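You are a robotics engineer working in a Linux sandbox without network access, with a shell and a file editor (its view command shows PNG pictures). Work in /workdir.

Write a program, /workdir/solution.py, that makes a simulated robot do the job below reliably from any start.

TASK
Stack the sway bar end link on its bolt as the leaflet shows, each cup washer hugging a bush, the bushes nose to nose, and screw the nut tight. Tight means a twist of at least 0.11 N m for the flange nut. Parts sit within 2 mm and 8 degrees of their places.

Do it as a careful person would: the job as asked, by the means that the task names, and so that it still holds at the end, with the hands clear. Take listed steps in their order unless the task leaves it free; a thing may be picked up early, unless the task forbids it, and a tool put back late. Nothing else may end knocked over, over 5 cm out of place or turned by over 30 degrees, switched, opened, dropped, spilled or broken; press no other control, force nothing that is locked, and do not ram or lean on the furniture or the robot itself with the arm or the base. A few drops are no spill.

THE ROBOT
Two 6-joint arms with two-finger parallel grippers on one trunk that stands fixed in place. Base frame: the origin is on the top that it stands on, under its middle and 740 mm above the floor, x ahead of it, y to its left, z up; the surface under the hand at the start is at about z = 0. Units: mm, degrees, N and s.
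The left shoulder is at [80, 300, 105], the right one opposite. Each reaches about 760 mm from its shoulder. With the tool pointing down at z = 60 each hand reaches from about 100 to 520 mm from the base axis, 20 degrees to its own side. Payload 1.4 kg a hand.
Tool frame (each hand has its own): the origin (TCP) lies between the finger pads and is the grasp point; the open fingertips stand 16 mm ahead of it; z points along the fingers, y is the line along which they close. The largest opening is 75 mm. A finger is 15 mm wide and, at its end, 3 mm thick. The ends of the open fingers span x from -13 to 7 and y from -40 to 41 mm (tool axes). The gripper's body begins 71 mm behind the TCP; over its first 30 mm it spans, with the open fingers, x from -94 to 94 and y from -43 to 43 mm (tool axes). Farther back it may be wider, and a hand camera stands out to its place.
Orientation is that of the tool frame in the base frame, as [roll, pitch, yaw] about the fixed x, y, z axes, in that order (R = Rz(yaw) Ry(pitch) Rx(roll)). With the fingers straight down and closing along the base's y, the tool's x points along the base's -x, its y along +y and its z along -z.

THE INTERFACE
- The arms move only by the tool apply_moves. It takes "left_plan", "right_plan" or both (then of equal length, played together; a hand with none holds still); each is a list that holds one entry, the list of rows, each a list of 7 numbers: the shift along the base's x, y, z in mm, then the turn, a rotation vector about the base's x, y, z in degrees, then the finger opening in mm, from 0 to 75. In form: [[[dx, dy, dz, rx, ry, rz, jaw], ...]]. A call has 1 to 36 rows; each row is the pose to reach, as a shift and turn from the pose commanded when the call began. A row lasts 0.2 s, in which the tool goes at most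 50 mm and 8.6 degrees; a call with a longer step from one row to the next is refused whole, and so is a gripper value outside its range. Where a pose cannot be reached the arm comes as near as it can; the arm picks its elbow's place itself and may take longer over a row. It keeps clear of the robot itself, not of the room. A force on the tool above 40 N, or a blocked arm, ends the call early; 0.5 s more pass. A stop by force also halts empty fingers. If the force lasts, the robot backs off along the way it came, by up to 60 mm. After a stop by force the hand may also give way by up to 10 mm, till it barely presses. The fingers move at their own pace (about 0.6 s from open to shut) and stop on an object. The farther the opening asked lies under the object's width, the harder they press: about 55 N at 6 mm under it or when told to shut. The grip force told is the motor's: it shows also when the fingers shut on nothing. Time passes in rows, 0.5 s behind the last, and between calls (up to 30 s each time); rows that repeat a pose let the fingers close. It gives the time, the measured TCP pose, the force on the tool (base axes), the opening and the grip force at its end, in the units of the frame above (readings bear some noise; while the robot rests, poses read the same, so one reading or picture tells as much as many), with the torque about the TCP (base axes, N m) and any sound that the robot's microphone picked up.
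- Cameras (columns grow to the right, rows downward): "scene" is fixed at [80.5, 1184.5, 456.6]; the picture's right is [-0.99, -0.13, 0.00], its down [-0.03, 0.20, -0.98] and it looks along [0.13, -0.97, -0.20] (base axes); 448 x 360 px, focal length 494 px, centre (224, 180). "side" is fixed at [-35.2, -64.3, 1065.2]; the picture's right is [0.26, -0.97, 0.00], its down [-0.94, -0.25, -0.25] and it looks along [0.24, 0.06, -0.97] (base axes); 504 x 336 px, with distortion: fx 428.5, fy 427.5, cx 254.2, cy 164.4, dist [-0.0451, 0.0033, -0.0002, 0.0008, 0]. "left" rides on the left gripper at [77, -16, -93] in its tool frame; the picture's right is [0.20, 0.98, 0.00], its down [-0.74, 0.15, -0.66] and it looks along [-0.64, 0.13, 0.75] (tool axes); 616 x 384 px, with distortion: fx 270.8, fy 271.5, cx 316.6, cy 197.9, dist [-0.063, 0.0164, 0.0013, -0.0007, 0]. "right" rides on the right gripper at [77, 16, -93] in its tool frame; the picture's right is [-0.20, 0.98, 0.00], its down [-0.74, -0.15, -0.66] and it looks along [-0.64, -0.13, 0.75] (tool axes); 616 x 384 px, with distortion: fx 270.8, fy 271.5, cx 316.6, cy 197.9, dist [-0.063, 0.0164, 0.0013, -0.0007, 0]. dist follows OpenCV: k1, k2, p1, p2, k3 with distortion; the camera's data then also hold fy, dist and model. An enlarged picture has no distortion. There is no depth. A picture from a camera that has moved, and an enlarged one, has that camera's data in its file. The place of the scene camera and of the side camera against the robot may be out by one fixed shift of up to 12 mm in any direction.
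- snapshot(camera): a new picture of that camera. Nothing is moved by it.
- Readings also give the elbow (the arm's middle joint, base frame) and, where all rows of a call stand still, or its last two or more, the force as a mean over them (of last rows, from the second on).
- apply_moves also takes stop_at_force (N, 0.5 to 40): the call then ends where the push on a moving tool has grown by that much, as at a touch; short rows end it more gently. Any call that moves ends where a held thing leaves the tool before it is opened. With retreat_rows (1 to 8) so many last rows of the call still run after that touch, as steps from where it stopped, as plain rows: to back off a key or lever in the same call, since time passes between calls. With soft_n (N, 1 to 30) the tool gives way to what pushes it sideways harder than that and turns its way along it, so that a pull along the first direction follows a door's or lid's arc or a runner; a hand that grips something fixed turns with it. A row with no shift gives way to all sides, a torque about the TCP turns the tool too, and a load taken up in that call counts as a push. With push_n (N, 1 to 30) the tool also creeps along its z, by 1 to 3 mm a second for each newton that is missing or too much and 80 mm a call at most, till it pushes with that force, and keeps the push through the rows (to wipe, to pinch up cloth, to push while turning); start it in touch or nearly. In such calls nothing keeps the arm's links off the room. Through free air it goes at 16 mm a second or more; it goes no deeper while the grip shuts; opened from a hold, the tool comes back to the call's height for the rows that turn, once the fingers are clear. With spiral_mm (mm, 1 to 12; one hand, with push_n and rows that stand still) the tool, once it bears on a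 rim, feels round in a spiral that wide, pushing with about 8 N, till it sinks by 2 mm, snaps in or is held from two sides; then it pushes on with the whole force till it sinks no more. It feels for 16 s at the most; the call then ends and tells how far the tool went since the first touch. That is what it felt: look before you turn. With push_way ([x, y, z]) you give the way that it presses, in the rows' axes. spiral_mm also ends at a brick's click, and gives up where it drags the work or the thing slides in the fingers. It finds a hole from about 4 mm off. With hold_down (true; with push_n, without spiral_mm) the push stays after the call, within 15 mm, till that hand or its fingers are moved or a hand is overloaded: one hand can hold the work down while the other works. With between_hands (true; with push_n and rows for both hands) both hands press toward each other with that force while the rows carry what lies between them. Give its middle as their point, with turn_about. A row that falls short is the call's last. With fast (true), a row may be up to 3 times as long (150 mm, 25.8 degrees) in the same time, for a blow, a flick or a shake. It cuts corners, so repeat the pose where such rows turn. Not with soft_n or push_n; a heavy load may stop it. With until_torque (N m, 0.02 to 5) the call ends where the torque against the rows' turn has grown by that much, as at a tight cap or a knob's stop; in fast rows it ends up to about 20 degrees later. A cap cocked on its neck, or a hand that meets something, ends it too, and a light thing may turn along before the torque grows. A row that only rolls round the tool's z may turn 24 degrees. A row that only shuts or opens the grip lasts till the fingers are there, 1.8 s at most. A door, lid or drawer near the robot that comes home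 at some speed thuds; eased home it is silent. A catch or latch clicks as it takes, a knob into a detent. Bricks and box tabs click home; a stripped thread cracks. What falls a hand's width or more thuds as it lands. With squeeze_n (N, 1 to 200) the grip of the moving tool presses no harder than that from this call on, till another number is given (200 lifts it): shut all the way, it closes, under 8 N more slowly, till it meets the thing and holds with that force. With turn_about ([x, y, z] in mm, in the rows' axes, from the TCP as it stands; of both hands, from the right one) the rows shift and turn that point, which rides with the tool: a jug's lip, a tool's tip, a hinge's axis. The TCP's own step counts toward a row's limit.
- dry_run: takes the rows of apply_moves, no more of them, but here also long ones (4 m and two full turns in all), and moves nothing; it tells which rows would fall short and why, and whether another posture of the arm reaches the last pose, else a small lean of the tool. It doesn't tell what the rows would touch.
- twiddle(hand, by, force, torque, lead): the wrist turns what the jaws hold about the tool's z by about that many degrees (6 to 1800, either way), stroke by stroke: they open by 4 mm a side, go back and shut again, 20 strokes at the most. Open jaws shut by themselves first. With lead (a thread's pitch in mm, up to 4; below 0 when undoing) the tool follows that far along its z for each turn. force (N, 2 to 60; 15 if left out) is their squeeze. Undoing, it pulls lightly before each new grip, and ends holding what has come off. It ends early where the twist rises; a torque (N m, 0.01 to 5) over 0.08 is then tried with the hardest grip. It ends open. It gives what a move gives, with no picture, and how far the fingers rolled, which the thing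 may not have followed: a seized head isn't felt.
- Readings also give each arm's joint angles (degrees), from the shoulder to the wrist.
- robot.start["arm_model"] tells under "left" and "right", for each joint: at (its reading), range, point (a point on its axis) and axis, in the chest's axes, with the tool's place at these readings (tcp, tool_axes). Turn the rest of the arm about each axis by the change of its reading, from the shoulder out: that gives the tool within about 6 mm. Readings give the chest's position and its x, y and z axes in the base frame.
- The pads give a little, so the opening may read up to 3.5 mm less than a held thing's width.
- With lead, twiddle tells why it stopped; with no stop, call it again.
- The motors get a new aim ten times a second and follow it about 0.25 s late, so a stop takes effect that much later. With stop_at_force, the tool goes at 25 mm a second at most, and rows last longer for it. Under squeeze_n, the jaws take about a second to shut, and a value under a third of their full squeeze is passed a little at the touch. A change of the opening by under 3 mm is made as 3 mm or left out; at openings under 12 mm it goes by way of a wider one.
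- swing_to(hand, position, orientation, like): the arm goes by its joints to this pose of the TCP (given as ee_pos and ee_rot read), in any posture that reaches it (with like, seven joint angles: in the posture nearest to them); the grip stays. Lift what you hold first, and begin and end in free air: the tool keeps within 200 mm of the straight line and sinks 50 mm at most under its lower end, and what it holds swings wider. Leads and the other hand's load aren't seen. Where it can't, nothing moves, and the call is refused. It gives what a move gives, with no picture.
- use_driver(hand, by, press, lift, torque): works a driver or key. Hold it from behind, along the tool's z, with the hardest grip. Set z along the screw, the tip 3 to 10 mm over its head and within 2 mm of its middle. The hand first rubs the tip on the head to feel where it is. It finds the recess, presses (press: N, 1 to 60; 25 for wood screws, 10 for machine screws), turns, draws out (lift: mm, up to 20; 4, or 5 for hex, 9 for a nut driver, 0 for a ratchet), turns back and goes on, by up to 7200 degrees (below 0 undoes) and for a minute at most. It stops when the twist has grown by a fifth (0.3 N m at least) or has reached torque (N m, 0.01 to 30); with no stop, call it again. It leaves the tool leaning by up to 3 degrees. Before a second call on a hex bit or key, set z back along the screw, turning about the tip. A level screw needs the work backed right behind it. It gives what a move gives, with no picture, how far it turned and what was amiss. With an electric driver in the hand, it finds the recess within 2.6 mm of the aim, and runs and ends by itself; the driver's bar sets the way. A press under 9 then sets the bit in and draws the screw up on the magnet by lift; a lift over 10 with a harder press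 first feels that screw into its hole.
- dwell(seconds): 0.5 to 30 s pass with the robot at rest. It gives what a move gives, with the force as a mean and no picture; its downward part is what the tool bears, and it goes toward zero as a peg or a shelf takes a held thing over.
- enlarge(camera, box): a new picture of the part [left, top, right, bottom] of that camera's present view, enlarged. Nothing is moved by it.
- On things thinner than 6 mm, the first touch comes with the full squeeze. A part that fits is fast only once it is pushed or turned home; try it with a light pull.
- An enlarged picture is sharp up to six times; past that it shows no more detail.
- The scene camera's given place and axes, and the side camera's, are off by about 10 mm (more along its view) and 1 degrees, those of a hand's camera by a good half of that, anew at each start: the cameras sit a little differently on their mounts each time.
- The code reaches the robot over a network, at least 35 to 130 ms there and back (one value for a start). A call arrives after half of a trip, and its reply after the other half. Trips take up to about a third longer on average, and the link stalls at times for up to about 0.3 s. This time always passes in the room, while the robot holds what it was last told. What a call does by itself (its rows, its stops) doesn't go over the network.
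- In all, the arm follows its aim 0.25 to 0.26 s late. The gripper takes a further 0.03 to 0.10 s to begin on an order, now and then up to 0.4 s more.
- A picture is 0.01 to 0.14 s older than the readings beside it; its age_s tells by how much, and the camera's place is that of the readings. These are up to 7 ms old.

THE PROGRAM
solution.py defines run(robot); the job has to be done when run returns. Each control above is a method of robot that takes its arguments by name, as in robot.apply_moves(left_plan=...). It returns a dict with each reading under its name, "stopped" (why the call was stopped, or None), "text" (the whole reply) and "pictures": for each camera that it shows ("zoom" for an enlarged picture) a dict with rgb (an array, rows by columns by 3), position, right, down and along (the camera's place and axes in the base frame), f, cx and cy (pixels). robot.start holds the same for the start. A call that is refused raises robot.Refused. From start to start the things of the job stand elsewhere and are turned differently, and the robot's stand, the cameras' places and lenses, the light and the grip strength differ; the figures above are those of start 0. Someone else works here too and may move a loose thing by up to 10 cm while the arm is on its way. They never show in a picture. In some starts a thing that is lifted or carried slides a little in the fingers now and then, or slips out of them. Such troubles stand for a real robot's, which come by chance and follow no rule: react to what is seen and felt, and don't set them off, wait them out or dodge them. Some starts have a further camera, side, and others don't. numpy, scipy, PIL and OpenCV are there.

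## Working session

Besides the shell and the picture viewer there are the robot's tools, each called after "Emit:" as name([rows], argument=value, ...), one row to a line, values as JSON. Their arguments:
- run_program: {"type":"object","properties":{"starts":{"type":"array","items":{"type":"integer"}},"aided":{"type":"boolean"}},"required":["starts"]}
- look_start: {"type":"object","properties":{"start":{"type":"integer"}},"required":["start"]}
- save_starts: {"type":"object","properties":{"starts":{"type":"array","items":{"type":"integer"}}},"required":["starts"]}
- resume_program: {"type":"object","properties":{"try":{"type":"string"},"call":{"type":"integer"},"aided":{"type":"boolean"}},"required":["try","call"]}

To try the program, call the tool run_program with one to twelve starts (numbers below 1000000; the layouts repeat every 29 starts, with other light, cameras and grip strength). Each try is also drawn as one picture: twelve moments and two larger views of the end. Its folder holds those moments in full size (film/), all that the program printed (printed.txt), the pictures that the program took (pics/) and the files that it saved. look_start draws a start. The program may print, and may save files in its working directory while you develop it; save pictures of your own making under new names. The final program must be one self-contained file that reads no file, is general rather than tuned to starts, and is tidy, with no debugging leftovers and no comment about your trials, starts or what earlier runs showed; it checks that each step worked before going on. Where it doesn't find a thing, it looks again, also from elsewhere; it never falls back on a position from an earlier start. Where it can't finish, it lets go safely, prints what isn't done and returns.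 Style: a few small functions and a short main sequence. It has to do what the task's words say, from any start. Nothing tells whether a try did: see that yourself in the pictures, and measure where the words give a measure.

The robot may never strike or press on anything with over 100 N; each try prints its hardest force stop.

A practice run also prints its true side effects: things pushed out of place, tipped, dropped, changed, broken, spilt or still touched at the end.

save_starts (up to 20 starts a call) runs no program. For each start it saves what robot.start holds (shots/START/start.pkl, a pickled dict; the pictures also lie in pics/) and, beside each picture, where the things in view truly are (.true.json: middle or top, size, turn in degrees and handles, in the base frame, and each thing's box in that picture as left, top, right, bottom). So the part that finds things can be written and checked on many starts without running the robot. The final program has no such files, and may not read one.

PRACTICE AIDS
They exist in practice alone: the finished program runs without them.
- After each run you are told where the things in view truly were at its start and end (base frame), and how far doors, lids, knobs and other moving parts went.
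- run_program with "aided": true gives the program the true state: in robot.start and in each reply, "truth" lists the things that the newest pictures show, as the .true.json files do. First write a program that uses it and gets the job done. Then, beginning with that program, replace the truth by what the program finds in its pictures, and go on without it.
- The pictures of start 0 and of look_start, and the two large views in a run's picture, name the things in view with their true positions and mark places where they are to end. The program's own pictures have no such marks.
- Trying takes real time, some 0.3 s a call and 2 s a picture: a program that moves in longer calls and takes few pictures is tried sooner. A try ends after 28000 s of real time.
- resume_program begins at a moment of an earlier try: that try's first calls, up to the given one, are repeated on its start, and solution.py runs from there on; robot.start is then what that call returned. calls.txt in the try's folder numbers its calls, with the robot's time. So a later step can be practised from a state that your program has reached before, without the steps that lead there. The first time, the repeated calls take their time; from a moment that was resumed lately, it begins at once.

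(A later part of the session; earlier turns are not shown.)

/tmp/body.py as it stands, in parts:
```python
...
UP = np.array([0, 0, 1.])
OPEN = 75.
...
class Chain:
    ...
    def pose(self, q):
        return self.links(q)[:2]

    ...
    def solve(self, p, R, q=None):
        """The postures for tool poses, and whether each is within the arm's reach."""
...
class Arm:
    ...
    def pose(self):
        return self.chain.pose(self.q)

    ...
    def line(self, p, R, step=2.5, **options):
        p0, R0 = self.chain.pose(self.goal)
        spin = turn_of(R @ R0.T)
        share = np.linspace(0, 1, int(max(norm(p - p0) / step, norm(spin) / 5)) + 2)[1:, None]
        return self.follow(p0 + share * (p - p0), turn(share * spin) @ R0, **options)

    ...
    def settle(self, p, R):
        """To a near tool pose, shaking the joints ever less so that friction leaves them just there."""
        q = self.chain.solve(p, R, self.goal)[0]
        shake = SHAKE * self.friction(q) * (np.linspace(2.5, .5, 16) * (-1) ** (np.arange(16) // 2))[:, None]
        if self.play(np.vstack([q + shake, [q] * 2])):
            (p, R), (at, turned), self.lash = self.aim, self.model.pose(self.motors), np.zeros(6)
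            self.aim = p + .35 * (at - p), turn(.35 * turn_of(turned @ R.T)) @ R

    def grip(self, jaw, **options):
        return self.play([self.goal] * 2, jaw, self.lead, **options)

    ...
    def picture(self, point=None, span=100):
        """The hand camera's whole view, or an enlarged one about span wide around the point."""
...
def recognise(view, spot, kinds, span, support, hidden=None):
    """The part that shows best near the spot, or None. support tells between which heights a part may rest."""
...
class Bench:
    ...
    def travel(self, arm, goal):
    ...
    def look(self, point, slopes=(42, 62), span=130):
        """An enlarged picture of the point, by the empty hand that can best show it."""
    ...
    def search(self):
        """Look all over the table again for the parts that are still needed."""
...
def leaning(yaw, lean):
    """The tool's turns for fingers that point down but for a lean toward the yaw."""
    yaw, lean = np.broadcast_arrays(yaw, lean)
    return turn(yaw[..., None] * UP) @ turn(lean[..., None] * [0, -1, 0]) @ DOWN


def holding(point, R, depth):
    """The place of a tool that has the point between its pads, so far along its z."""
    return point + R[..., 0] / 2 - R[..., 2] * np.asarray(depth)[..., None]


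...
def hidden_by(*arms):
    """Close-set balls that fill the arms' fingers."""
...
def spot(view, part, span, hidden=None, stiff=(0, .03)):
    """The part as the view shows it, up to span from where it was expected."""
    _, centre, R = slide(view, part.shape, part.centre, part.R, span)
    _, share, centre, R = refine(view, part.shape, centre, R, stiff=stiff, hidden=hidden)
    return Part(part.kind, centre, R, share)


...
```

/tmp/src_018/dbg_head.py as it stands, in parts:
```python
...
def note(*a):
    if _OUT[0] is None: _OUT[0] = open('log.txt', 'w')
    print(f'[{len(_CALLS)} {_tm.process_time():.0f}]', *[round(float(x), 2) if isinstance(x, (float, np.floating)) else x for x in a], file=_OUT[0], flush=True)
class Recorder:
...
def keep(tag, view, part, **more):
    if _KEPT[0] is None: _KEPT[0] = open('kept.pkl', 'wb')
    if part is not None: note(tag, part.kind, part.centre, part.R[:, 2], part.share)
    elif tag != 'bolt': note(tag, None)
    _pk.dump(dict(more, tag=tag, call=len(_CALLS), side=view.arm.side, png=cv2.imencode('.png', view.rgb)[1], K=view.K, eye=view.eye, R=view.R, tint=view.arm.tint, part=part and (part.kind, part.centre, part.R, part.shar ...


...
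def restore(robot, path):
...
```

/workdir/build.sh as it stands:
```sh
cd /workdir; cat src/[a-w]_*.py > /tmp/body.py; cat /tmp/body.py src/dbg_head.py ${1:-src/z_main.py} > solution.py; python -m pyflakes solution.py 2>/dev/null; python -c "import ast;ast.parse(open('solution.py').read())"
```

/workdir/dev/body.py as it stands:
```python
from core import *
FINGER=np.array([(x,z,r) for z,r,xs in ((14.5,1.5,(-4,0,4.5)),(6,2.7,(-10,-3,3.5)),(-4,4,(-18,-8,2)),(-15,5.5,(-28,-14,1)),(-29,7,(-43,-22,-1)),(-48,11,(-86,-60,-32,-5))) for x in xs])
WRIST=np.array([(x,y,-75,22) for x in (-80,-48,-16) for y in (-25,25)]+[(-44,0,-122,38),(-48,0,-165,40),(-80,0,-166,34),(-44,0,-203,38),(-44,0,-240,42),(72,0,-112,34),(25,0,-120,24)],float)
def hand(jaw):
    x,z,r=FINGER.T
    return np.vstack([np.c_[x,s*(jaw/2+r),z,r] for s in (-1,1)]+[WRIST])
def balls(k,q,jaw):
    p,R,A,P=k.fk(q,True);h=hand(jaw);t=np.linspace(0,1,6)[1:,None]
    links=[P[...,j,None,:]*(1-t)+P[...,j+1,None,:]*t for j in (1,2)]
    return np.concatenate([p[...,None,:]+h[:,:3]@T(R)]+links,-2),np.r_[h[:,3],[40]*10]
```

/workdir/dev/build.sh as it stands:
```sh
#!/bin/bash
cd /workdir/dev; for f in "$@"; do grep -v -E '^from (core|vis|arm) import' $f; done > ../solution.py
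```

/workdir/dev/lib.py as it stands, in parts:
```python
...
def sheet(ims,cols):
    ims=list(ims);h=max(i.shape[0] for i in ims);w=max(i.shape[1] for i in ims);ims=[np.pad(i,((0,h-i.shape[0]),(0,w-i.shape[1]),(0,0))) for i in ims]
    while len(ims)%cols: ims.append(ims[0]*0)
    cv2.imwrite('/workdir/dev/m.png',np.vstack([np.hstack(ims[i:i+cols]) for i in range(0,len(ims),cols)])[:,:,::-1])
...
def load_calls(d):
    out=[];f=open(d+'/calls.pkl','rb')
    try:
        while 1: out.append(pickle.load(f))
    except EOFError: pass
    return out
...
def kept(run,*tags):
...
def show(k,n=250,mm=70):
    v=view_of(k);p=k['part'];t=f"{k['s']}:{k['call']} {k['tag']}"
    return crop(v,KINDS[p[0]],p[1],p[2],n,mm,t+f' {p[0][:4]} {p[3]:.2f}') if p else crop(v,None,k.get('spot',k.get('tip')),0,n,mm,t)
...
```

```bash
cd /workdir; for s in 35 61 87; do echo == $s; grep -E "stroke|nut gap|stopped" runs/020_start$s/log.txt | sed -n '40,80p' | cut -c1-170; done
```

```text
== 35
[549 49] stroke True [0.04 0.72 2.33] [304.06 -35.95 188.  ] [-1.5, 0.9, 0.6] [0.05, 0.16, 0.06] 15.9
[553 49] stroke True [-0.32  0.08  1.94] [304.25 -35.85 188.  ] [-0.5, 1.0, -0.2] [0.04, 0.1, 0.03] 15.9
[557 49] stroke True [-0.15 -0.56  2.44] [304.22 -35.75 188.  ] [-1.8, 1.4, -0.1] [0.01, -0.01, 0.04] 15.9
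[561 49] stroke True [-0.22  0.41  2.18] [304.06 -35.8  188.  ] [-1.7, 0.0, -0.6] [-0.1, -0.03, 0.06] 15.9
[565 49] stopped left stopped in row 7 (left hand): the torque grew by the amount asked; the commanded pose is now the measured one [54.37  8.34 84.42 52.75 93.95  3.25] 
[565 49] stroke False [-4.12 -1.78  2.52] [304.13 -35.68 188.  ] [-0.8, 1.2, 0.9] [-0.05, -0.1, -0.08] 15.9
[568 49] nut gap -0.25 178.48
[571 49] stopped left stopped in row 8 (left hand): the torque grew by the amount asked; the commanded pose is now the measured one [53.79  8.44 84.18 53.44 91.83  0.25] 
[571 49] stroke False [-4.91 -0.2   2.77] [304.13 -35.68 188.  ] [-0.2, -0.8, 0.1] [0.03, -0.1, -0.04] 15.9
[575 50] stopped left stopped in row 9 (left hand): the torque grew by the amount asked; the commanded pose is now the measured one [53.48  8.6  84.19 52.82 90.54 -1.88] 
[575 50] stroke False [-2.48 -2.24  1.46] [304.13 -35.68 188.  ] [0.0, -0.4, 0.8] [0.01, -0.05, -0.07] 15.9
[579 50] stopped left stopped in row 3 (left hand): the torque grew by the amount asked; the commanded pose is now the measured one [ 58.99  11.43  80.17  58.36 110.11  2
[579 50] stroke False [-5.71 -4.43  1.03] [304.13 -35.68 188.  ] [0.7, 1.5, -0.6] [-0.01, -0.03, -0.05] 18.5
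[583 50] stopped left stopped in row 3 (left hand): the torque grew by the amount asked; the commanded pose is now the measured one [ 58.86  11.86  79.43  59.07 109.95  2
[583 50] stroke False [-5.31 -4.22  1.64] [304.13 -35.68 188.  ] [-1.0, 2.1, -1.9] [0.12, -0.02, -0.08] 18.5
[587 50] stopped left stopped in row 3 (left hand): the torque grew by the amount asked; the commanded pose is now the measured one [ 58.81  11.33  80.21  58.66 109.31  2
[587 50] stroke False [-6.38 -3.26  1.01] [304.13 -35.68 188.  ] [-2.2, 1.7, -0.4] [0.14, -0.1, -0.08] 18.5
[591 50] stopped left stopped in row 3 (left hand): the torque grew by the amount asked; the commanded pose is now the measured one [ 58.99  12.1   79.3   58.84 110.73  2
[591 50] stroke False [-2.87 -5.11  1.82] [304.13 -35.68 188.  ] [-0.3, 1.2, 0.5] [0.1, -0.07, -0.02] 18.5
[594 50] nut gap -0.2 178.98
[597 50] stopped left stopped in row 3 (left hand): the torque grew by the amount asked; the commanded pose is now the measured one [ 59.08  12.24  78.77  59.84 110.55  2
[597 50] stroke False [-5.42 -4.73  1.04] [304.13 -35.68 188.  ] [-0.8, 1.8, 0.7] [0.0, 0.0, -0.03] 18.5
[601 50] stopped left stopped in row 3 (left hand): the torque grew by the amount asked; the commanded pose is now the measured one [ 58.92  11.77  79.66  58.57 110.18  2
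[601 50] stroke False [-4.15 -4.86  1.19] [304.13 -35.68 188.  ] [-0.2, 2.4, -1.0] [-0.05, 0.02, -0.04] 18.5
[605 50] stopped left stopped in row 3 (left hand): the torque grew by the amount asked; the commanded pose is now the measured one [ 58.98  11.78  79.57  59.37 109.95  2
[605 50] stroke False [-6.78 -3.78  0.72] [304.13 -35.68 188.  ] [-1.2, 2.1, 0.0] [0.07, -0.03, -0.07] 18.5
[609 50] stopped left stopped in row 2 (left hand): the torque grew by the amount asked; the commanded pose is now the measured one [ 59.07  12.33  78.89  59.36 110.9   2
[609 50] stroke False [-3.33 -5.4   1.23] [304.13 -35.68 188.  ] [0.1, 2.9, -0.8] [-0.07, -0.03, -0.05] 18.5
[613 50] stopped left stopped in row 3 (left hand): the torque grew by the amount asked; the commanded pose is now the measured one [ 59.    11.24  80.27  58.39 110.02  2
[613 50] stroke False [-6.03 -4.6   2.11] [304.13 -35.68 188.  ] [0.4, 1.7, 0.0] [-0.13, 0.01, -0.04] 18.5
[617 50] stopped left stopped in row 3 (left hand): the torque grew by the amount asked; the commanded pose is now the measured one [ 58.81  12.02  79.18  59.64 109.74  2
[617 50] stroke False [-5.69 -3.46  1.64] [304.13 -35.68 188.  ] [-0.6, 2.5, -0.5] [0.02, 0.01, -0.01] 18.5
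[620 50] nut gap -0.1 179.06
[623 50] stopped left stopped in row 3 (left hand): the torque grew by the amount asked; the commanded pose is now the measured one [ 58.93  12.16  79.13  59.18 110.35  2
[623 50] stroke False [-3.85 -4.41  0.82] [304.13 -35.68 188.  ] [-0.7, 2.9, 0.5] [-0.1, 0.04, 0.0] 18.5
[627 50] stopped left stopped in row 2 (left hand): the torque grew by the amount asked; the commanded pose is now the measured one [ 59.2   12.08  79.05  59.48 110.96  2
[627 50] stroke False [-5.2  -4.71  1.05] [304.13 -35.68 188.  ] [-0.1, 1.4, -0.8] [-0.06, -0.02, -0.06] 18.5
[631 50] stopped left stopped in row 3 (left hand): the torque grew by the amount asked; the commanded pose is now the measured one [ 58.83  11.88  79.33  58.99 109.53  2
[631 50] stroke False [-5.02 -4.63  1.34] [304.13 -35.68 188.  ] [0.3, 2.4, -1.1] [0.04, -0.04, -0.1] 18.5
[635 50] stopped left stopped in row 3 (left hand): the torque grew by the amount asked; the commanded pose is now the measured one [ 58.82  11.66  79.77  59.08 109.6   2
[635 50] stroke False [-6.37 -3.3   0.76] [304.13 -35.68 188.  ] [-0.7, 1.3, -1.1] [0.04, -0.04, -0.05] 18.5
== 61
[525 47] stroke True [0.04 0.35 3.07] [302.55 -29.37 188.  ] [-2.2, 1.4, 0.4] [-0.16, 0.01, 0.04] 15.8
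[529 47] stroke True [0.08 0.46 2.88] [302.64 -29.32 188.  ] [-0.9, 1.4, 0.5] [0.05, -0.01, 0.07] 16.1
[533 47] stroke True [ 0.03 -0.21  2.33] [302.77 -29.27 188.  ] [-1.3, 0.6, -1.0] [-0.07, 0.05, 0.04] 16.1
[537 47] stroke True [ 0.03 -0.45  2.9 ] [302.73 -29.31 188.  ] [-0.9, 0.6, -0.3] [-0.01, 0.04, 0.04] 15.8
[541 47] stopped left stopped in row 5 (left hand): the torque grew by the amount asked; the commanded pose is now the measured one [54.22 12.24 77.42 59.8  93.83  9.77] 
[541 47] stroke False [-3.02 -1.8   3.69] [302.61 -29.39 188.  ] [0.8, 0.4, 0.3] [0.08, 0.03, -0.02] 16.1
[544 48] nut gap -0.31 178.45
[547 48] stopped left stopped in row 6 (left hand): the torque grew by the amount asked; the commanded pose is now the measured one [54.13 12.27 77.78 59.17 93.23  8.56] 
[547 48] stroke False [-2.42 -3.    1.96] [302.61 -29.39 188.  ] [-0.6, 1.4, 0.6] [0.02, -0.08, -0.04] 16.1
[551 48] stopped left stopped in row 6 (left hand): the torque grew by the amount asked; the commanded pose is now the measured one [53.86 12.27 77.81 59.03 92.16  7.13] 
[551 48] stroke False [-2.33 -3.52  1.29] [302.61 -29.39 188.  ] [-0.8, 2.3, -1.3] [-0.11, 0.09, -0.06] 16.1
[555 48] stopped left stopped in row 7 (left hand): the torque grew by the amount asked; the commanded pose is now the measured one [53.63 12.38 77.68 59.03 91.3   5.4 ] 
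[555 48] stroke False [-1.63 -3.83  0.9 ] [302.61 -29.39 188.  ] [-1.6, 2.6, -2.5] [0.02, -0.07, -0.07] 16.1
[559 48] stopped left stopped in row 8 (left hand): the torque grew by the amount asked; the commanded pose is now the measured one [53.57 11.91 77.99 58.89 90.81  4.23] 
[559 48] stroke False [-2.18 -3.1   2.35] [302.61 -29.39 188.  ] [0.1, 1.0, 0.3] [-0.07, 0.0, -0.07] 16.1
[563 48] stopped left stopped in row 8 (left hand): the torque grew by the amount asked; the commanded pose is now the measured one [53.35 11.68 78.38 59.89 89.8   3.23] 
[563 48] stroke False [-5.72  0.67  0.98] [302.61 -29.39 188.  ] [-0.2, 1.1, -0.4] [-0.12, 0.09, -0.06] 15.8
[567 48] stopped left stopped in row 8 (left hand): the torque grew by the amount asked; the commanded pose is now the measured one [53.13 12.37 77.54 59.19 88.98  1.15] 
[567 48] stroke False [-1.77 -3.27  1.63] [302.61 -29.39 188.  ] [1.0, 0.7, -0.4] [0.04, -0.01, -0.05] 16.1
[570 48] nut gap -0.16 178.12
[573 48] stopped left stopped in row 8 (left hand): the torque grew by the amount asked; the commanded pose is now the measured one [52.88 12.2  77.96 58.58 88.01 -0.43] 
[573 48] stroke False [-1.15 -3.8   0.55] [302.61 -29.39 188.  ] [0.2, 1.3, 0.1] [-0.06, -0.01, -0.06] 16.1
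[577 48] stopped left stopped in row 8 (left hand): the torque grew by the amount asked; the commanded pose is now the measured one [52.53 12.18 77.96 58.59 86.78 -2.25] 
[577 48] stroke False [-0.75 -3.12  0.72] [302.61 -29.39 188.  ] [0.4, 2.2, 0.6] [0.0, 0.02, -0.06] 16.1
[581 48] stopped left stopped in row 3 (left hand): the torque grew by the amount asked; the commanded pose is now the measured one [ 56.54  15.09  73.51  64.55 102.57  2
[581 48] stroke False [-4.71 -4.22  1.  ] [302.61 -29.39 188.  ] [-0.3, 2.5, -0.7] [-0.16, 0.0, -0.28] 18.6
[585 48] stopped left stopped in row 2 (left hand): the torque grew by the amount asked; the commanded pose is now the measured one [ 56.34  15.37  73.1   65.18 102.99  2
[585 48] stroke False [-3.46 -2.67  1.03] [302.61 -29.39 188.  ] [-1.1, 2.4, -1.2] [0.06, -0.08, -0.03] 18.6
[589 48] stopped left stopped in row 3 (left hand): the torque grew by the amount asked; the commanded pose is now the measured one [ 56.64  14.76  73.7   64.29 103.15  2
[589 48] stroke False [-3.94 -3.98  2.93] [302.61 -29.39 188.  ] [0.1, 0.9, -2.0] [0.12, -0.06, -0.08] 18.6
[593 48] stopped left stopped in row 3 (left hand): the torque grew by the amount asked; the commanded pose is now the measured one [ 56.27  14.38  74.62  63.97 101.67  2
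[593 48] stroke False [-6.59 -2.62  1.64] [302.61 -29.39 188.  ] [-0.8, 2.4, -2.0] [0.12, -0.11, -0.09] 18.6
[596 48] nut gap -0.18 178.19
[599 48] stopped left stopped in row 2 (left hand): the torque grew by the amount asked; the commanded pose is now the measured one [ 56.56  15.71  72.61  65.54 103.17  2
[599 48] stroke False [-4.95 -4.05  0.79] [302.61 -29.39 188.  ] [-0.5, 2.1, -1.7] [0.16, -0.04, -0.1] 18.6
[603 48] stopped left stopped in row 2 (left hand): the torque grew by the amount asked; the commanded pose is now the measured one [ 56.68  14.38  74.74  63.48 103.37  2
[603 48] stroke False [-4.78 -4.16 -0.03] [302.61 -29.39 188.  ] [-0.1, 1.9, 0.8] [-0.02, 0.04, -0.07] 18.6
[607 48] stopped left stopped in row 2 (left hand): the torque grew by the amount asked; the commanded pose is now the measured one [ 56.7   15.3   73.21  65.16 102.96  2
[607 48] stroke False [-6.08 -4.48  0.07] [302.61 -29.39 188.  ] [-1.5, 2.7, -2.4] [-0.02, -0.06, -0.17] 18.6
[611 48] stopped left stopped in row 3 (left hand): the torque grew by the amount asked; the commanded pose is now the measured one [ 56.45  15.19  73.11  64.78 102.95  2
[611 48] stroke False [-3.74 -4.45  1.96] [302.61 -29.39 188.  ] [-0.2, 1.5, -0.7] [0.1, -0.05, -0.05] 18.6
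== 87
[541 50] stroke True [-0.02 -0.43  0.64] [302.16 -28.63 188.  ] [0.2, -1.7, 0.4] [-0.01, 0.03, 0.01] 16.0
[545 50] stroke True [-0.25  0.22  0.2 ] [302.04 -28.69 188.  ] [-1.0, -0.2, 0.6] [-0.04, -0.09, 0.03] 16.0
[549 50] stroke True [0.54 0.66 0.76] [302.06 -28.6  188.  ] [-0.4, -1.1, 0.0] [-0.02, 0.03, 0.07] 16.0
[553 50] stroke True [-0.02  0.29  0.49] [302.31 -28.64 188.  ] [-0.6, -1.9, 0.2] [-0.04, 0.0, 0.03] 16.0
[557 50] stopped right stopped in row 13 (right hand): the torque grew by the amount asked; the commanded pose is now the measured one [ 52.88   4.37  85.32  62.55 106.97
[557 50] stroke False [ 0.11 -0.27  0.61] [302.38 -28.59 188.  ] [0.6, 0.5, 0.2] [-0.06, -0.02, 0.01] 16.0
[560 50] nut gap -0.48 179.97
[563 50] stopped right stopped in row 2 (right hand): the torque grew by the amount asked; the commanded pose is now the measured one [ 43.82   5.08  84.61  63.54  74.38 
[563 50] stroke False [ 4.68 -3.39  0.21] [302.38 -28.59 188.  ] [-0.7, -0.7, -0.4] [0.07, 0.03, 0.14] 16.2
[567 50] stopped right stopped in row 2 (right hand): the torque grew by the amount asked; the commanded pose is now the measured one [ 43.9    4.41  84.88  63.38  74.97 
[567 50] stroke False [ 4.58 -4.94  2.25] [302.38 -28.59 188.  ] [-1.6, -2.3, 0.0] [0.06, -0.01, 0.08] 16.2
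[571 50] stopped right stopped in row 2 (right hand): the torque grew by the amount asked; the commanded pose is now the measured one [ 43.68   5.27  84.42  63.37  74.07 
[571 50] stroke False [ 4.74 -1.77  1.59] [302.38 -28.59 188.  ] [-0.8, -1.9, -1.0] [-0.03, -0.05, 0.23] 16.3
[574 50] nut gap -0.36 179.57
[577 50] stopped right stopped in row 2 (right hand): the torque grew by the amount asked; the commanded pose is now the measured one [ 43.91   4.58  85.35  62.68  74.68 
[577 50] stroke False [ 5.45 -3.15  1.3 ] [302.38 -28.59 188.  ] [-0.2, -2.6, 0.5] [0.1, 0.07, 0.11] 16.2
[581 50] stopped right stopped in row 2 (right hand): the torque grew by the amount asked; the commanded pose is now the measured one [ 43.82   5.31  84.53  63.47  74.48 
[581 50] stroke False [ 5.99 -3.08  0.75] [302.38 -28.59 188.  ] [-0.4, -1.7, -0.5] [0.13, 0.06, 0.17] 16.2
[585 50] stopped right stopped in row 2 (right hand): the torque grew by the amount asked; the commanded pose is now the measured one [ 43.81   4.33  85.86  62.21  74.41 
[585 50] stroke False [ 5.66 -3.51  0.65] [302.38 -28.59 188.  ] [-0.4, -1.0, 0.2] [0.19, 0.1, 0.19] 16.2
[588 51] nut gap -0.42 179.91
[591 51] stopped right stopped in row 2 (right hand): the torque grew by the amount asked; the commanded pose is now the measured one [ 43.92   4.47  85.28  63.17  75.18 
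[591 51] stroke False [ 5.88 -6.15  0.16] [302.38 -28.59 188.  ] [-1.6, -1.0, 0.0] [-0.03, 0.0, 0.09] 16.2
[595 51] stopped right stopped in row 2 (right hand): the torque grew by the amount asked; the commanded pose is now the measured one [ 43.69   5.35  84.09  64.16  74.36 
[595 51] stroke False [ 5.18 -4.4   0.6 ] [302.38 -28.59 188.  ] [-0.8, -1.8, -0.6] [0.12, -0.04, -0.01] 16.0
[599 51] stopped right stopped in row 2 (right hand): the torque grew by the amount asked; the commanded pose is now the measured one [ 43.86   4.61  85.07  63.05  74.89 
[599 51] stroke False [ 5.27 -4.15  1.24] [302.38 -28.59 188.  ] [-0.4, -0.5, -0.2] [-0.05, 0.01, 0.06] 16.2
[603 51] stopped right stopped in row 2 (right hand): the torque grew by the amount asked; the commanded pose is now the measured one [ 43.83   5.16  84.62  63.62  74.33 
[603 51] stroke False [ 4.24 -3.53  0.55] [302.38 -28.59 188.  ] [-0.9, -1.6, -0.2] [0.0, -0.1, 0.01] 16.0
[607 51] stopped right stopped in row 2 (right hand): the torque grew by the amount asked; the commanded pose is now the measured one [ 43.81   4.49  85.41  62.71  74.88 
[607 51] stroke False [ 5.02 -4.22  1.08] [302.38 -28.59 188.  ] [-1.3, -1.2, 1.4] [0.04, 0.02, -0.04] 16.2
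[611 51] stopped right stopped in row 2 (right hand): the torque grew by the amount asked; the commanded pose is now the measured one [ 43.92   4.85  85.14  62.91  74.79 
[611 51] stroke False [ 4.84 -3.23  0.82] [302.38 -28.59 188.  ] [-0.6, -0.7, 0.6] [0.14, 0.06, 0.04] 16.2
[614 51] nut gap -0.51 179.57
[617 51] stopped right stopped in row 2 (right hand): the torque grew by the amount asked; the commanded pose is now the measured one [ 43.61   5.    84.58  63.74  74.66 
[617 51] stroke False [ 5.15 -5.06  1.32] [302.38 -28.59 188.  ] [-0.6, -1.4, 0.1] [0.13, 0.1, -0.01] 16.0
[621 51] stopped right stopped in row 2 (right hand): the torque grew by the amount asked; the commanded pose is now the measured one [ 44.01   4.7   85.06  62.57  74.78 
[621 51] stroke False [ 4.98 -2.03  1.74] [302.38 -28.59 188.  ] [-1.5, -1.7, -0.4] [0.03, -0.01, 0.03] 16.0
[625 51] stopped right stopped in row 2 (right hand): the torque grew by the amount asked; the commanded pose is now the measured one [ 43.63   4.79  85.05  63.33  74.72 
[625 51] stroke False [ 5.47 -5.36  1.24] [302.38 -28.59 188.  ] [-1.3, -1.0, -2.8] [0.07, 0.1, -0.03] 16.0
[629 51] stopped right stopped in row 2 (right hand): the torque grew by the amount asked; the commanded pose is now the measured one [ 43.74   5.02  84.79  63.04  74.45 
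```

```bash
cd /workdir && grep -n -B22 -A3 "TROUBLE" runs/020_start37/log.txt | cut -c1-230 | head -150
```

```text
228-[348 40] on [ 0.19 -0.42 -9.11] 0.13
229-[349 40] carried [ 0.3  -0.66  0.21] [1.3, 0.0, 0.9] [-0.05, 0.01, 0.0]
230-[352 40] look [ 307.49 -137.57  163.3 ] left 0.34
231-[353 40] seat yellow bush [ 307.27 -136.48  160.18] [-0.01 -0.   -1.  ] 0.66
232-[353 40] seat [ 0.1   0.03 -3.52] 0.95
233-[353 40] checkpoint 8 353
234-[353 41] stand by [ 44.62 -23.4   75.28  73.88 104.78 -39.7 ] 1.28
235-[354 41] travel left [ 44.62 -23.4   75.28  73.88 104.78 -39.7 ] 0
236-[356 41] plan washer -1 True right 0.61 [226.39 173.44  24.04] [71.96 37.41 78.37 37.68 98.78 20.76] 47.3 33.39 30.0 [-1.85 -0.    8.16]
237-[358 41] travel right [72.93 31.75 79.41 42.47 99.23 21.64] 2
238-[362 41] before washer [225.51 167.47  23.12] [-0.01  0.   -1.  ] 0.8
239-[367 41] made up [ 1.2   0.88 -1.3 ] [0.0, 1.2, 0.6]
240-[368 41] gripped 32.0 50.0 [ 1.57  0.78 -1.58] [0.2, 0.7, 1.0]
241-[370 41] travel right [32.97 -9.2  92.61 67.62 87.75  0.28] 2
242-[373 42] stand by [ 71.99   1.53  96.36  61.05  90.17 -64.18] 1.01
243-[374 42] travel left [ 71.99   1.53  96.36  61.05  90.17 -64.18] 0
244-[376 42] held washer [ 308.7  -132.04  222.97] [ 0.04 -0.04 -1.  ] 0.38
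245-[376 42] held washer [ 308.7  -132.04  222.97] [ 0.04 -0.04 -1.  ] 0.38
246-[376 42] held washer [ 305.83 -136.26  211.8 ] [-0.31 -0.17 -0.93] 0.13
247-[376 42] held washer [ 312.56 -138.74  220.68] [ 0.22  0.1  -0.97] 0.36
248-[376 42] held washer [ 314.93 -137.48  229.64] [-0.37 -0.26 -0.89] 0.35
249-[376 42] held washer [ 309.09 -137.3   225.25] [ 0.46  0.23 -0.86] 0.32
250:[376 42] TROUBLE the washer does not sit well in the fingers
251-[376 42] checkpoint trouble376 376
252-[378 42] put down [200. -50.   0.] 69.33
253-[378 42] stand by [ 58.16 -17.33  91.91  65.51  97.36 -51.55] 0.93
--
276-[449 43] travel right [  5. -25. 100.  80. 120. -65.] 0
277-[452 43] travel right [  10.  -30.  105.   80.  135. -100.] 0
278-[455 43] travel right [  20.  -10.   95.   70.  135. -110.] 0
279-[458 43] travel right [  60.  -20.   95.   80.  115. -110.] 0
280-[461 43] travel right [  10.   25.   35.   65.   50. -110.] 0
281-[464 43] travel right [  0. -20. 110.  30.  40. -90.] 0
282-[467 43] travel right [-15. -25. 105.  60.  65. -25.] 0
283-[470 43] travel right [ 25. -25.  90.  80.  70. -25.] 0
284-[472 48] map [ 307.49 -137.57  188.  ] [array([ 306., -132.,    0.]), array([ 328., -330.,    0.]), array([204., 106.,   0.])] 1 35
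285-[472 48] look [204. -44.  20.] right 0.72
286-[473 48] travel right [ 46.79  -4.42 107.36  61.62  59.14 -21.08] 0
287-[475 48] find washer [199.75 -46.66   4.27] [-0.    0.02 -1.  ] 0.79
288-[475 49] look [306.  -2.   8.] right 0.63
289-[476 49] travel right [ 53.6    7.11 100.57  53.75  66.55 -24.54] 0
290-[478 49] find nut [305.87  -1.29   3.96] [-0.   -0.01  1.  ] 0.71
291-[478 51] stand by [ 21.53 -10.06  84.94  80.54  73.04  -3.73] 0.95
292-[479 51] travel left [ 21.53 -10.06  84.94  80.54  73.04  -3.73] 0
293-[481 51] plan washer -1 True right 4.09 [199.75 -46.66   4.27] [ 51.08  -1.3  133.03  30.81  62.13 -52.15] 47.3 33.39 30.0 [-0.   -0.   14.87]
294-[483 51] travel right [ 47.12  -6.62 129.3   41.73  60.95 -56.37] 0
295-[485 51] before washer [199.53 -46.33   3.06] [-0.01 -0.   -1.  ] 0.72
296-[488 51] made up [ 0.64 -0.91  1.01] [1.2, -1.8, 5.1]
297-[489 51] gripped 0.0 39.2 [1.59 1.61 1.2 ] [0.7, -0.5, 5.5]
298:[492 51] TROUBLE the fingers did not get hold of the washer
299-[492 51] checkpoint trouble492 492
300-[495 51] travel right [  5. -25.  95.  80.  90.   0.] 1
301-[498 51] travel left [ 30. -15.  85.  75.  80.  90.] 0
--
318-[548 52] travel right [ 50. -20.  90.  70. 115.  35.] 0
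319-[551 52] travel right [ 40. -15. 110.  25. 135. -50.] 0
320-[554 52] travel right [  20.  -10.   95.   70.  135. -110.] 0
321-[557 52] travel right [  60.  -20.   95.   80.  115. -110.] 0
322-[560 52] travel right [  10.   25.   35.   65.   50. -110.] 0
323-[563 52] travel right [  0. -20. 110.  30.  40. -90.] 0
324-[566 52] travel right [-15. -25. 105.  60.  65. -25.] 0
325-[569 52] travel right [ 25. -25.  90.  80.  70. -25.] 0
326-[571 57] map [ 307.49 -137.57  188.  ] [array([ 306., -132.,    0.]), array([ 328., -328.,    0.]), array([204., 106.,   0.])] 1 36
327-[571 57] look [204. -20.  20.] right 0.73
328-[572 57] travel right [ 45.11  -2.34 112.96  57.35  57.71 -15.57] 0
329-[574 57] find washer [197.94 -24.19   3.86] [-0.01  0.01 -1.  ] 0.81
330-[574 57] look [306.  -2.   8.] right 0.6
331-[575 57] travel right [ 52.03   6.4  102.72  48.98  65.01 -14.92] 0
332-[577 58] find nut [305.91  -1.28   3.94] [-0.01 -0.01  1.  ] 0.71
333-[577 59] stand by [ 20.05 -17.51  90.89  68.77  74.63  -7.56] 0.93
334-[578 59] travel left [ 20.05 -17.51  90.89  68.77  74.63  -7.56] 0
335-[580 59] plan washer -1 True right 4.1 [197.94 -24.19   3.86] [ 54.63   1.98 129.87  28.87  64.18 -46.47] 47.3 33.39 30.0 [-0.    0.   14.87]
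336-[582 59] travel right [ 51.18  -3.67 126.76  39.09  63.04 -50.04] 0
337-[584 60] before washer [198.13 -23.91   3.09] [-0.01  0.   -1.  ] 0.74
338-[589 60] made up [ 0.7  -1.38  0.87] [2.2, -5.3, 10.0]
339-[590 60] gripped 0.0 36.0 [-0.64 10.09  6.29] [-0.4, -1.7, 5.6]
340:[593 60] TROUBLE the fingers did not get hold of the washer
341-[593 60] checkpoint trouble593 593
342-[596 60] travel right [  5. -25.  95.  80.  90.   0.] 1
343-[599 60] travel left [ 30. -15.  85.  75.  80.  90.] 0
--
360-[649 60] travel right [ 50. -20.  90.  70. 115.  35.] 0
361-[652 60] travel right [ 40. -15. 110.  25. 135. -50.] 0
362-[655 60] travel right [  20.  -10.   95.   70.  135. -110.] 0
363-[658 60] travel right [  60.  -20.   95.   80.  115. -110.] 0
364-[661 61] travel right [  10.   25.   35.   65.   50. -110.] 0
365-[664 61] travel right [  0. -20. 110.  30.  40. -90.] 0
366-[667 61] travel right [-15. -25. 105.  60.  65. -25.] 0
367-[670 61] travel right [ 25. -25.  90.  80.  70. -25.] 0
368-[672 65] map [ 307.49 -137.57  188.  ] [array([ 306., -132.,    0.]), array([ 328., -328.,    0.]), array([204., 106.,   0.])] 1 36
369-[672 65] look [226.   0.  20.] right 0.79
370-[673 65] travel right [ 52.     3.5  100.45  59.94  60.27 -23.16] 0
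371-[675 65] find washer [220.75  -3.51   4.03] [-0.01  0.02 -1.  ] 0.81
372-[675 66] look [306.  -2.   8.] right 0.27
373-[676 66] find nut [305.97  -2.02   4.3 ] [ 0. -0.  1.] 0.72
374-[676 68] stand by [ 20.6   -6.59  88.74  66.95  69.95 -15.13] 0.94
375-[677 68] travel left [ 20.6   -6.59  88.74  66.95  69.95 -15.13] 0
376-[679 68] plan washer -1 True right 4.08 [220.75  -3.51   4.03] [ 54.35   5.74 126.43  24.33  67.64 -35.86] 47.3 33.39 30.0 [-0.    0.   14.87]
377-[681 68] travel right [ 51.58  -0.6  124.49  33.58  66.52 -38.58] 0
378-[683 68] before washer [220.3   -3.29   3.37] [-0.01  0.01 -1.  ] 0.81
379-[685 68] made up [ 0.   -1.39  0.63] [-0.4, -2.2, 5.2]
380-[686 68] stopped right stopped in row 1 (right hand): the force on the tool passed its limit at 40 N (the readings are from after the stop); the commanded pose is now the measured one [ 54.45   5.38 125.47  25.02  67.79 -35.69
381-[686 68] gripped 0.0 33.9 [2.24 2.62 6.53] [-0.1, 0.8, -1.2]
382:[689 68] TROUBLE the fingers did not get hold of the washer
383-[689 68] checkpoint trouble689 689
384-[692 68] travel right [  5. -25.  95.  80.  90.   0.] 2
385-[696 68] travel left [ 30. -15.  85.  75.  80.  90.] 0
--
401-[743 69] travel right [-15. -25. 100.  82.  75. 110.] 0
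402-[746 69] travel right [ 50. -20.  90.  70. 115.  35.] 0
403-[749 69] travel right [ 40. -15. 110.  25. 135. -50.] 0
404-[752 69] travel right [  20.  -10.   95.   70.  135. -110.] 0
405-[755 69] travel right [  60.  -20.   95.   80.  115. -110.] 0
406-[758 69] travel right [  10.   25.   35.   65.   50. -110.] 0
407-[761 69] travel right [  0. -20. 110.  30.  40. -90.] 0
408-[764 69] travel right [-15. -25. 105.  60.  65. -25.] 0
409-[767 69] travel right [ 25. -25.  90.  80.  70. -25.] 0
410-[769 73] map [ 307.49 -137.57  188.  ] [array([ 306., -132.,    0.]), array([ 328., -330.,    0.]), array([204., 108.,   0.])] 1 35
411-[769 73] look [226.   2.  20.] right 0.78
412-[770 73] travel right [ 52.13   0.42 104.31  53.51  75.86 -21.7 ] 1
413-[773 73] find washer [222.48   0.15   3.92] [-0.01  0.02 -1.  ] 0.8
414-[773 73] look [306.  -2.   8.] right 0.21
415-[774 74] find nut [306.18  -1.89   4.14] [-0. -0.  1.] 0.72
416-[774 75] stand by [22.94 -4.04 88.24 65.81 69.83 -9.9 ] 0.92
417-[775 75] travel left [22.94 -4.04 88.24 65.81 69.83 -9.9 ] 0
418-[777 75] plan washer -1 True right 4.17 [222.48   0.15   3.92] [ 55.21   5.48 127.08  21.83  70.43 -28.9 ] 47.3 33.39 30.0 [ 0.    0.   14.87]
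419-[779 75] travel right [ 52.8   -1.33 125.58  30.85  69.38 -31.18] 0
420-[781 75] before washer [222.16  -0.28   3.14] [-0.01  0.01 -1.  ] 0.8
421-[786 75] made up [-0.48 -2.33  0.67] [-0.6, -6.6, 7.6]
422-[787 75] gripped 0.0 38.8 [3.7  7.16 1.15] [0.7, -1.8, 2.7]
423:[790 75] TROUBLE the fingers did not get hold of the washer
424-[790 75] checkpoint trouble790 790
```

```bash
cd /workdir && python - <<'E'
import sys;sys.path.insert(0,'dev')
from lib import *
import re,collections
for s in (30,33,34,35,37,38,61,87):
    C=load_calls(f'runs/020_start{s}')
    snd=[(i,[l for l in r['text'].split('\n') if 'sound' in l.lower() or 'heard' in l.lower()]) for i,(n,k,r) in enumerate(C) if re.search('sound|heard|microphone',r['text'].lower())]
    print(s,len(C),snd[:6],collections.Counter(n for n,_,_ in C))
E
```

```text
30 1373 [(307, ['heard: thud'])] Counter({'apply_moves': 779, 'dry_run': 256, 'enlarge': 180, 'snapshot': 158})
33 1450 [] Counter({'apply_moves': 820, 'dry_run': 279, 'snapshot': 178, 'enlarge': 173})
34 1386 [(135, ['heard: thud'])] Counter({'apply_moves': 794, 'dry_run': 267, 'enlarge': 173, 'snapshot': 152})
35 1232 [] Counter({'apply_moves': 721, 'dry_run': 217, 'enlarge': 170, 'snapshot': 124})
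37 792 [] Counter({'apply_moves': 405, 'dry_run': 181, 'snapshot': 126, 'enlarge': 80})
38 1211 [] Counter({'apply_moves': 703, 'dry_run': 219, 'enlarge': 163, 'snapshot': 126})
61 1249 [] Counter({'apply_moves': 733, 'dry_run': 227, 'enlarge': 161, 'snapshot': 128})
87 1235 [] Counter({'apply_moves': 721, 'dry_run': 223, 'enlarge': 167, 'snapshot': 124})
```

```bash
cd /workdir/dev && python - <<'E'
from lib import *
K=[k for k in kept('020_start37','held','before') if 280<k['call']<500]
K=K[-12:]
sheet([show(k,330,80) for k in K],4)
E
```

```text
(no output)
```

View /workdir/dev/m.png

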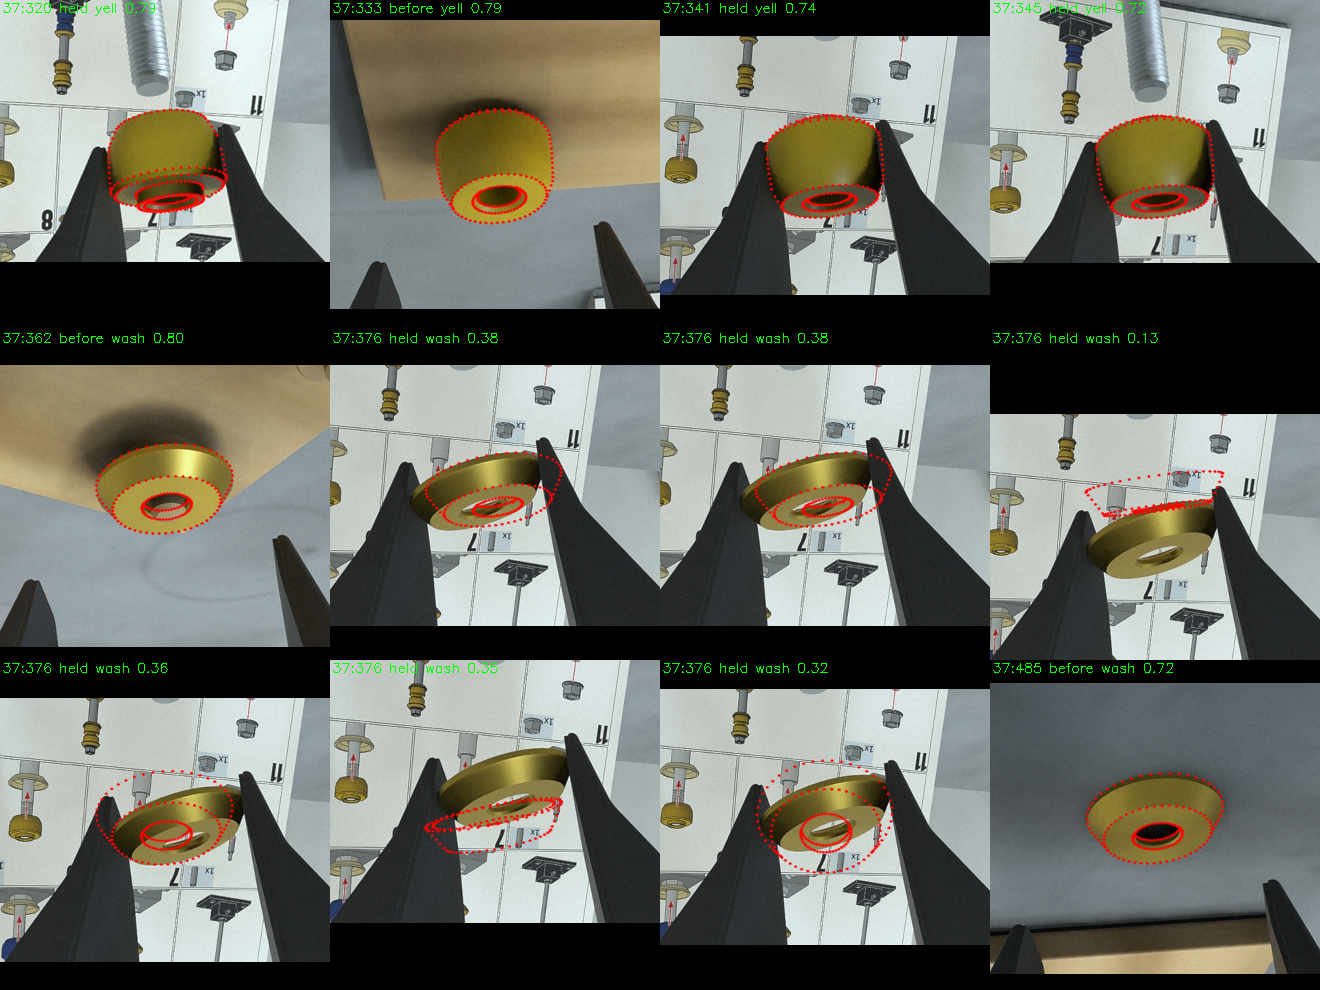

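```bash
cd /workdir && cat src/x_exp.py; cat > src/x_exp.py <<'E'
def run(robot):
    robot = Recorder(robot)
    bench, = restore(robot, '/workdir/runs/020_start37/state_trouble492.pkl')
    arm = bench.arms[1]
    at = np.array([198., -24, 4])
    for squeeze, sink in ((8, 1.5), (20, 1.5), (200, 1.5), (8, 3)):
        view = bench.look(at)
        part = recognise(view, at, ['washer'], 30, bench.support)
        keep('find', view, part, spot=at)
        at = part.centre
        toward = at - arm.chain.points[0]
        R = leaning(np.degrees(np.arctan2(toward[1], toward[0])), 0)
        p = holding(at * [1, 1, 0], R, 16)
        arm.grip(43, squeeze_n=200)
        bench.travel(arm, arm.chain.solve(p + 30 * UP, R)[0])
        view = arm.picture(at, 110)
        part = spot(view, part, 10, hidden_by(arm))
        keep('before', view, part)
        p = holding(part.centre - 3 * UP, R, 16)
        arm.settle(p + 12 * UP, R)
        arm.line(p - sink * UP, R, 1.5)
        note('down', arm.pose[0] - p, arm.reply['right_ft_force'])
        keep('down', arm.picture(at), part)
        arm.grip(0, squeeze_n=squeeze)
        arm.grip(0)
        note('gripped', arm.width, arm.reply['right_grasp_force'], arm.pose[0] - p, arm.reply['right_ft_force'])
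        keep('gripped', arm.picture(at), part)
        arm.line(p + 15 * UP, R, 2)
        note('lifted', arm.width, arm.reply['right_grasp_force'])
        keep('lifted', arm.picture(at + 15 * UP), None, spot=at + 15 * UP)
        if arm.width > 20:
            arm.line(p + 0 * UP, R, 2)
        arm.grip(50)
        arm.line(p + 50 * UP, R, 8)
        arm.grip(OPEN)
E
sh build.sh src/x_exp.py
```

```text
def run(robot):
    robot = Recorder(robot); bench = Bench(robot); bench.survey()
    try:
        for i, (kind, way) in enumerate(ORDER[:-1]):
            checkpoint(bench, i)
            grasp = bring(bench, kind, way)
            put_on(bench, grasp)
            check_seat(bench, kind, grasp.way)
        checkpoint(bench, 9)
        grasp = bring(bench, 'nut', 1)
        p, R = align(bench, grasp.arm, 1)
        checkpoint(bench, 10, grasp, p, R)
    except Trouble as e:
        note('TROUBLE', e); print(e)
```

Emit:
resume_program(try="020_start37", call=492)

```text
start 37: the program ran to its end; ended at 908 s after 76 calls; force stops 0; side effects: none; picture: runs/021_start37/film.png
truly, at the start (base frame, mm): cup washer middle [169.0, 174.0, 27.0], turned -86.0 degrees; blue link bush middle [438.0, -438.0, 10.0], turned 127.0 degrees; blue link bush middle [301.0, -383.0, 22.0], turned -91.0 degrees; cup washer middle [173.0, 114.0, 24.0], turned -86.0 degrees; spacer tube middle [219.0, -382.0, 23.0], turned -56.0 degrees; cup washer middle [229.0, 118.0, 27.0], turned -86.0 degrees; yellow link bush middle [313.0, -179.0, 20.0], turned 14.0 degrees; yellow link bush middle [357.0, -384.0, 22.0], turned -91.0 degrees; cup washer middle [225.0, 178.0, 24.0], turned -86.0 degrees; flange nut middle [305.0, 5.0, 6.0], turned -120.0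 degrees; bush board middle [330.0, -323.0, 11.0], turned -91.0 degrees; end link leaflet middle [587.0, -128.0, 133.0], turned -90.0 degrees; washer board middle [201.0, 116.0, 15.0], turned -86.0 degrees
truly, at the end (base frame, mm): cup washer middle [306.0, -130.0, 135.0], turned -104.0 degrees; blue link bush middle [305.0, -130.0, 56.0], turned 177.0 degrees; blue link bush middle [305.0, -130.0, 75.0], turned -103.0 degrees; cup washer middle [305.0, -130.0, 84.0], turned -121.0 degrees; spacer tube middle [305.0, -130.0, 110.0], turned -74.0 degrees; cup washer middle [305.0, -130.0, 47.0], turned -113.0 degrees; yellow link bush middle [305.0, -130.0, 144.0], turned -47.0 degrees; yellow link bush middle [305.0, -130.0, 163.0], turned -71.0 degrees; cup washer middle [197.0, -19.0, 3.0], turned -92.0 degrees; flange nut middle [305.0, 5.0, 6.0], turned -120.0 degrees; washer board middle [201.0, 113.0, 15.0], turned -87.0 degrees; bush board middle [329.0, -323.0, 11.0], turned -92.0 degrees; end link leaflet middle [587.0, -128.0, 133.0], turned -90.0 degrees
```

```bash
cd /workdir && cat runs/021_start37/log.txt | cut -c1-200 && cd dev && python - <<'E'
from lib import *
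K=kept('021_start37','down','gripped','lifted')
sheet([show(k,330,80) for k in K],3)
E
```

```text
[0 1] look [198. -24.   4.] right 0.6
[1 1] travel right [ 51.44 -10.57 117.62  58.32  57.16 -50.17] 0
[3 1] find washer [198.36 -24.25   3.87] [-0.01  0.01 -1.  ] 0.8
[5 1] travel right [62.35 20.87 98.1  62.   87.66  0.24] 0
[7 1] before washer [197.41 -24.4    3.76] [-0.01  0.01 -1.  ] 0.71
[9 1] down [ 0.73  0.43 -0.79] [-1.3, 0.4, 1.0]
[10 1] down washer [197.41 -24.4    3.76] [-0.01  0.01 -1.  ] 0.71
[12 1] gripped 33.5 11.3 [ 0.75  0.5  -1.04] [0.7, 0.3, 3.8]
[13 1] gripped washer [197.41 -24.4    3.76] [-0.01  0.01 -1.  ] 0.71
[14 1] lifted 33.5 10.2
[15 1] lifted None
[19 2] look [198.36 -24.25   3.87] right 0.58
[20 2] travel right [ 60.3   15.14 100.06  72.57  81.14  -3.82] 0
[22 2] find washer [195.47 -26.93   3.8 ] [-0.    0.01 -1.  ] 0.8
[24 2] travel right [62.6  20.09 99.17 61.69 87.66  0.24] 0
[26 2] before washer [196.62 -25.4    3.97] [-0.01  0.01 -1.  ] 0.73
[28 2] down [ 0.24 -0.02 -1.29] [1.0, 1.6, 1.8]
[29 2] down washer [196.62 -25.4    3.97] [-0.01  0.01 -1.  ] 0.73
[31 2] gripped 33.5 18.4 [ 0.14 -0.33 -1.52] [-0.4, -0.6, 2.7]
[32 2] gripped washer [196.62 -25.4    3.97] [-0.01  0.01 -1.  ] 0.73
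[33 2] lifted 33.5 18.8
[34 2] lifted None
[38 2] look [195.47 -26.93   3.8 ] right 0.6
[39 2] travel right [ 71.5    9.4  100.67  66.84  88.79  -6.74] 0
[41 3] find washer [196.13 -26.23   4.17] [ 0.01  0.01 -1.  ] 0.81
[43 3] travel right [62.55 20.29 98.91 61.77 87.66  0.24] 0
[45 3] before washer [195.82 -26.09   3.62] [-0.01  0.02 -1.  ] 0.72
[47 3] down [ 0.52 -1.06 -0.36] [0.4, -1.0, 1.5]
[48 3] down washer [195.82 -26.09   3.62] [-0.01  0.02 -1.  ] 0.72
[50 3] gripped 33.0 50.0 [ 0.94 -1.47 -0.97] [-0.9, -1.1, 2.9]
[51 3] gripped washer [195.82 -26.09   3.62] [-0.01  0.02 -1.  ] 0.72
[52 3] lifted 33.0 50.0
[53 3] lifted None
[57 3] look [196.13 -26.23   4.17] right 0.57
[58 3] travel right [61.76 12.37 97.16 71.63 92.81  6.68] 0
[60 3] find washer [196.6  -27.36   4.21] [ 0.    0.01 -1.  ] 0.8
[62 3] travel right [62.38 20.12 99.14 61.71 87.66  0.24] 0
[64 3] before washer [196.79 -26.35   3.63] [-0.    0.02 -1.  ] 0.77
[66 3] down [ 0.42 -0.77 -1.  ] [-0.3, 1.1, 4.8]
[67 3] down washer [196.79 -26.35   3.63] [-0.    0.02 -1.  ] 0.77
[69 4] gripped 33.5 11.0 [ 0.68 -0.81 -1.  ] [0.3, 0.7, 2.1]
[70 4] gripped washer [196.79 -26.35   3.63] [-0.    0.02 -1.  ] 0.77
[71 4] lifted 33.5 10.9
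[72 4] lifted None
```

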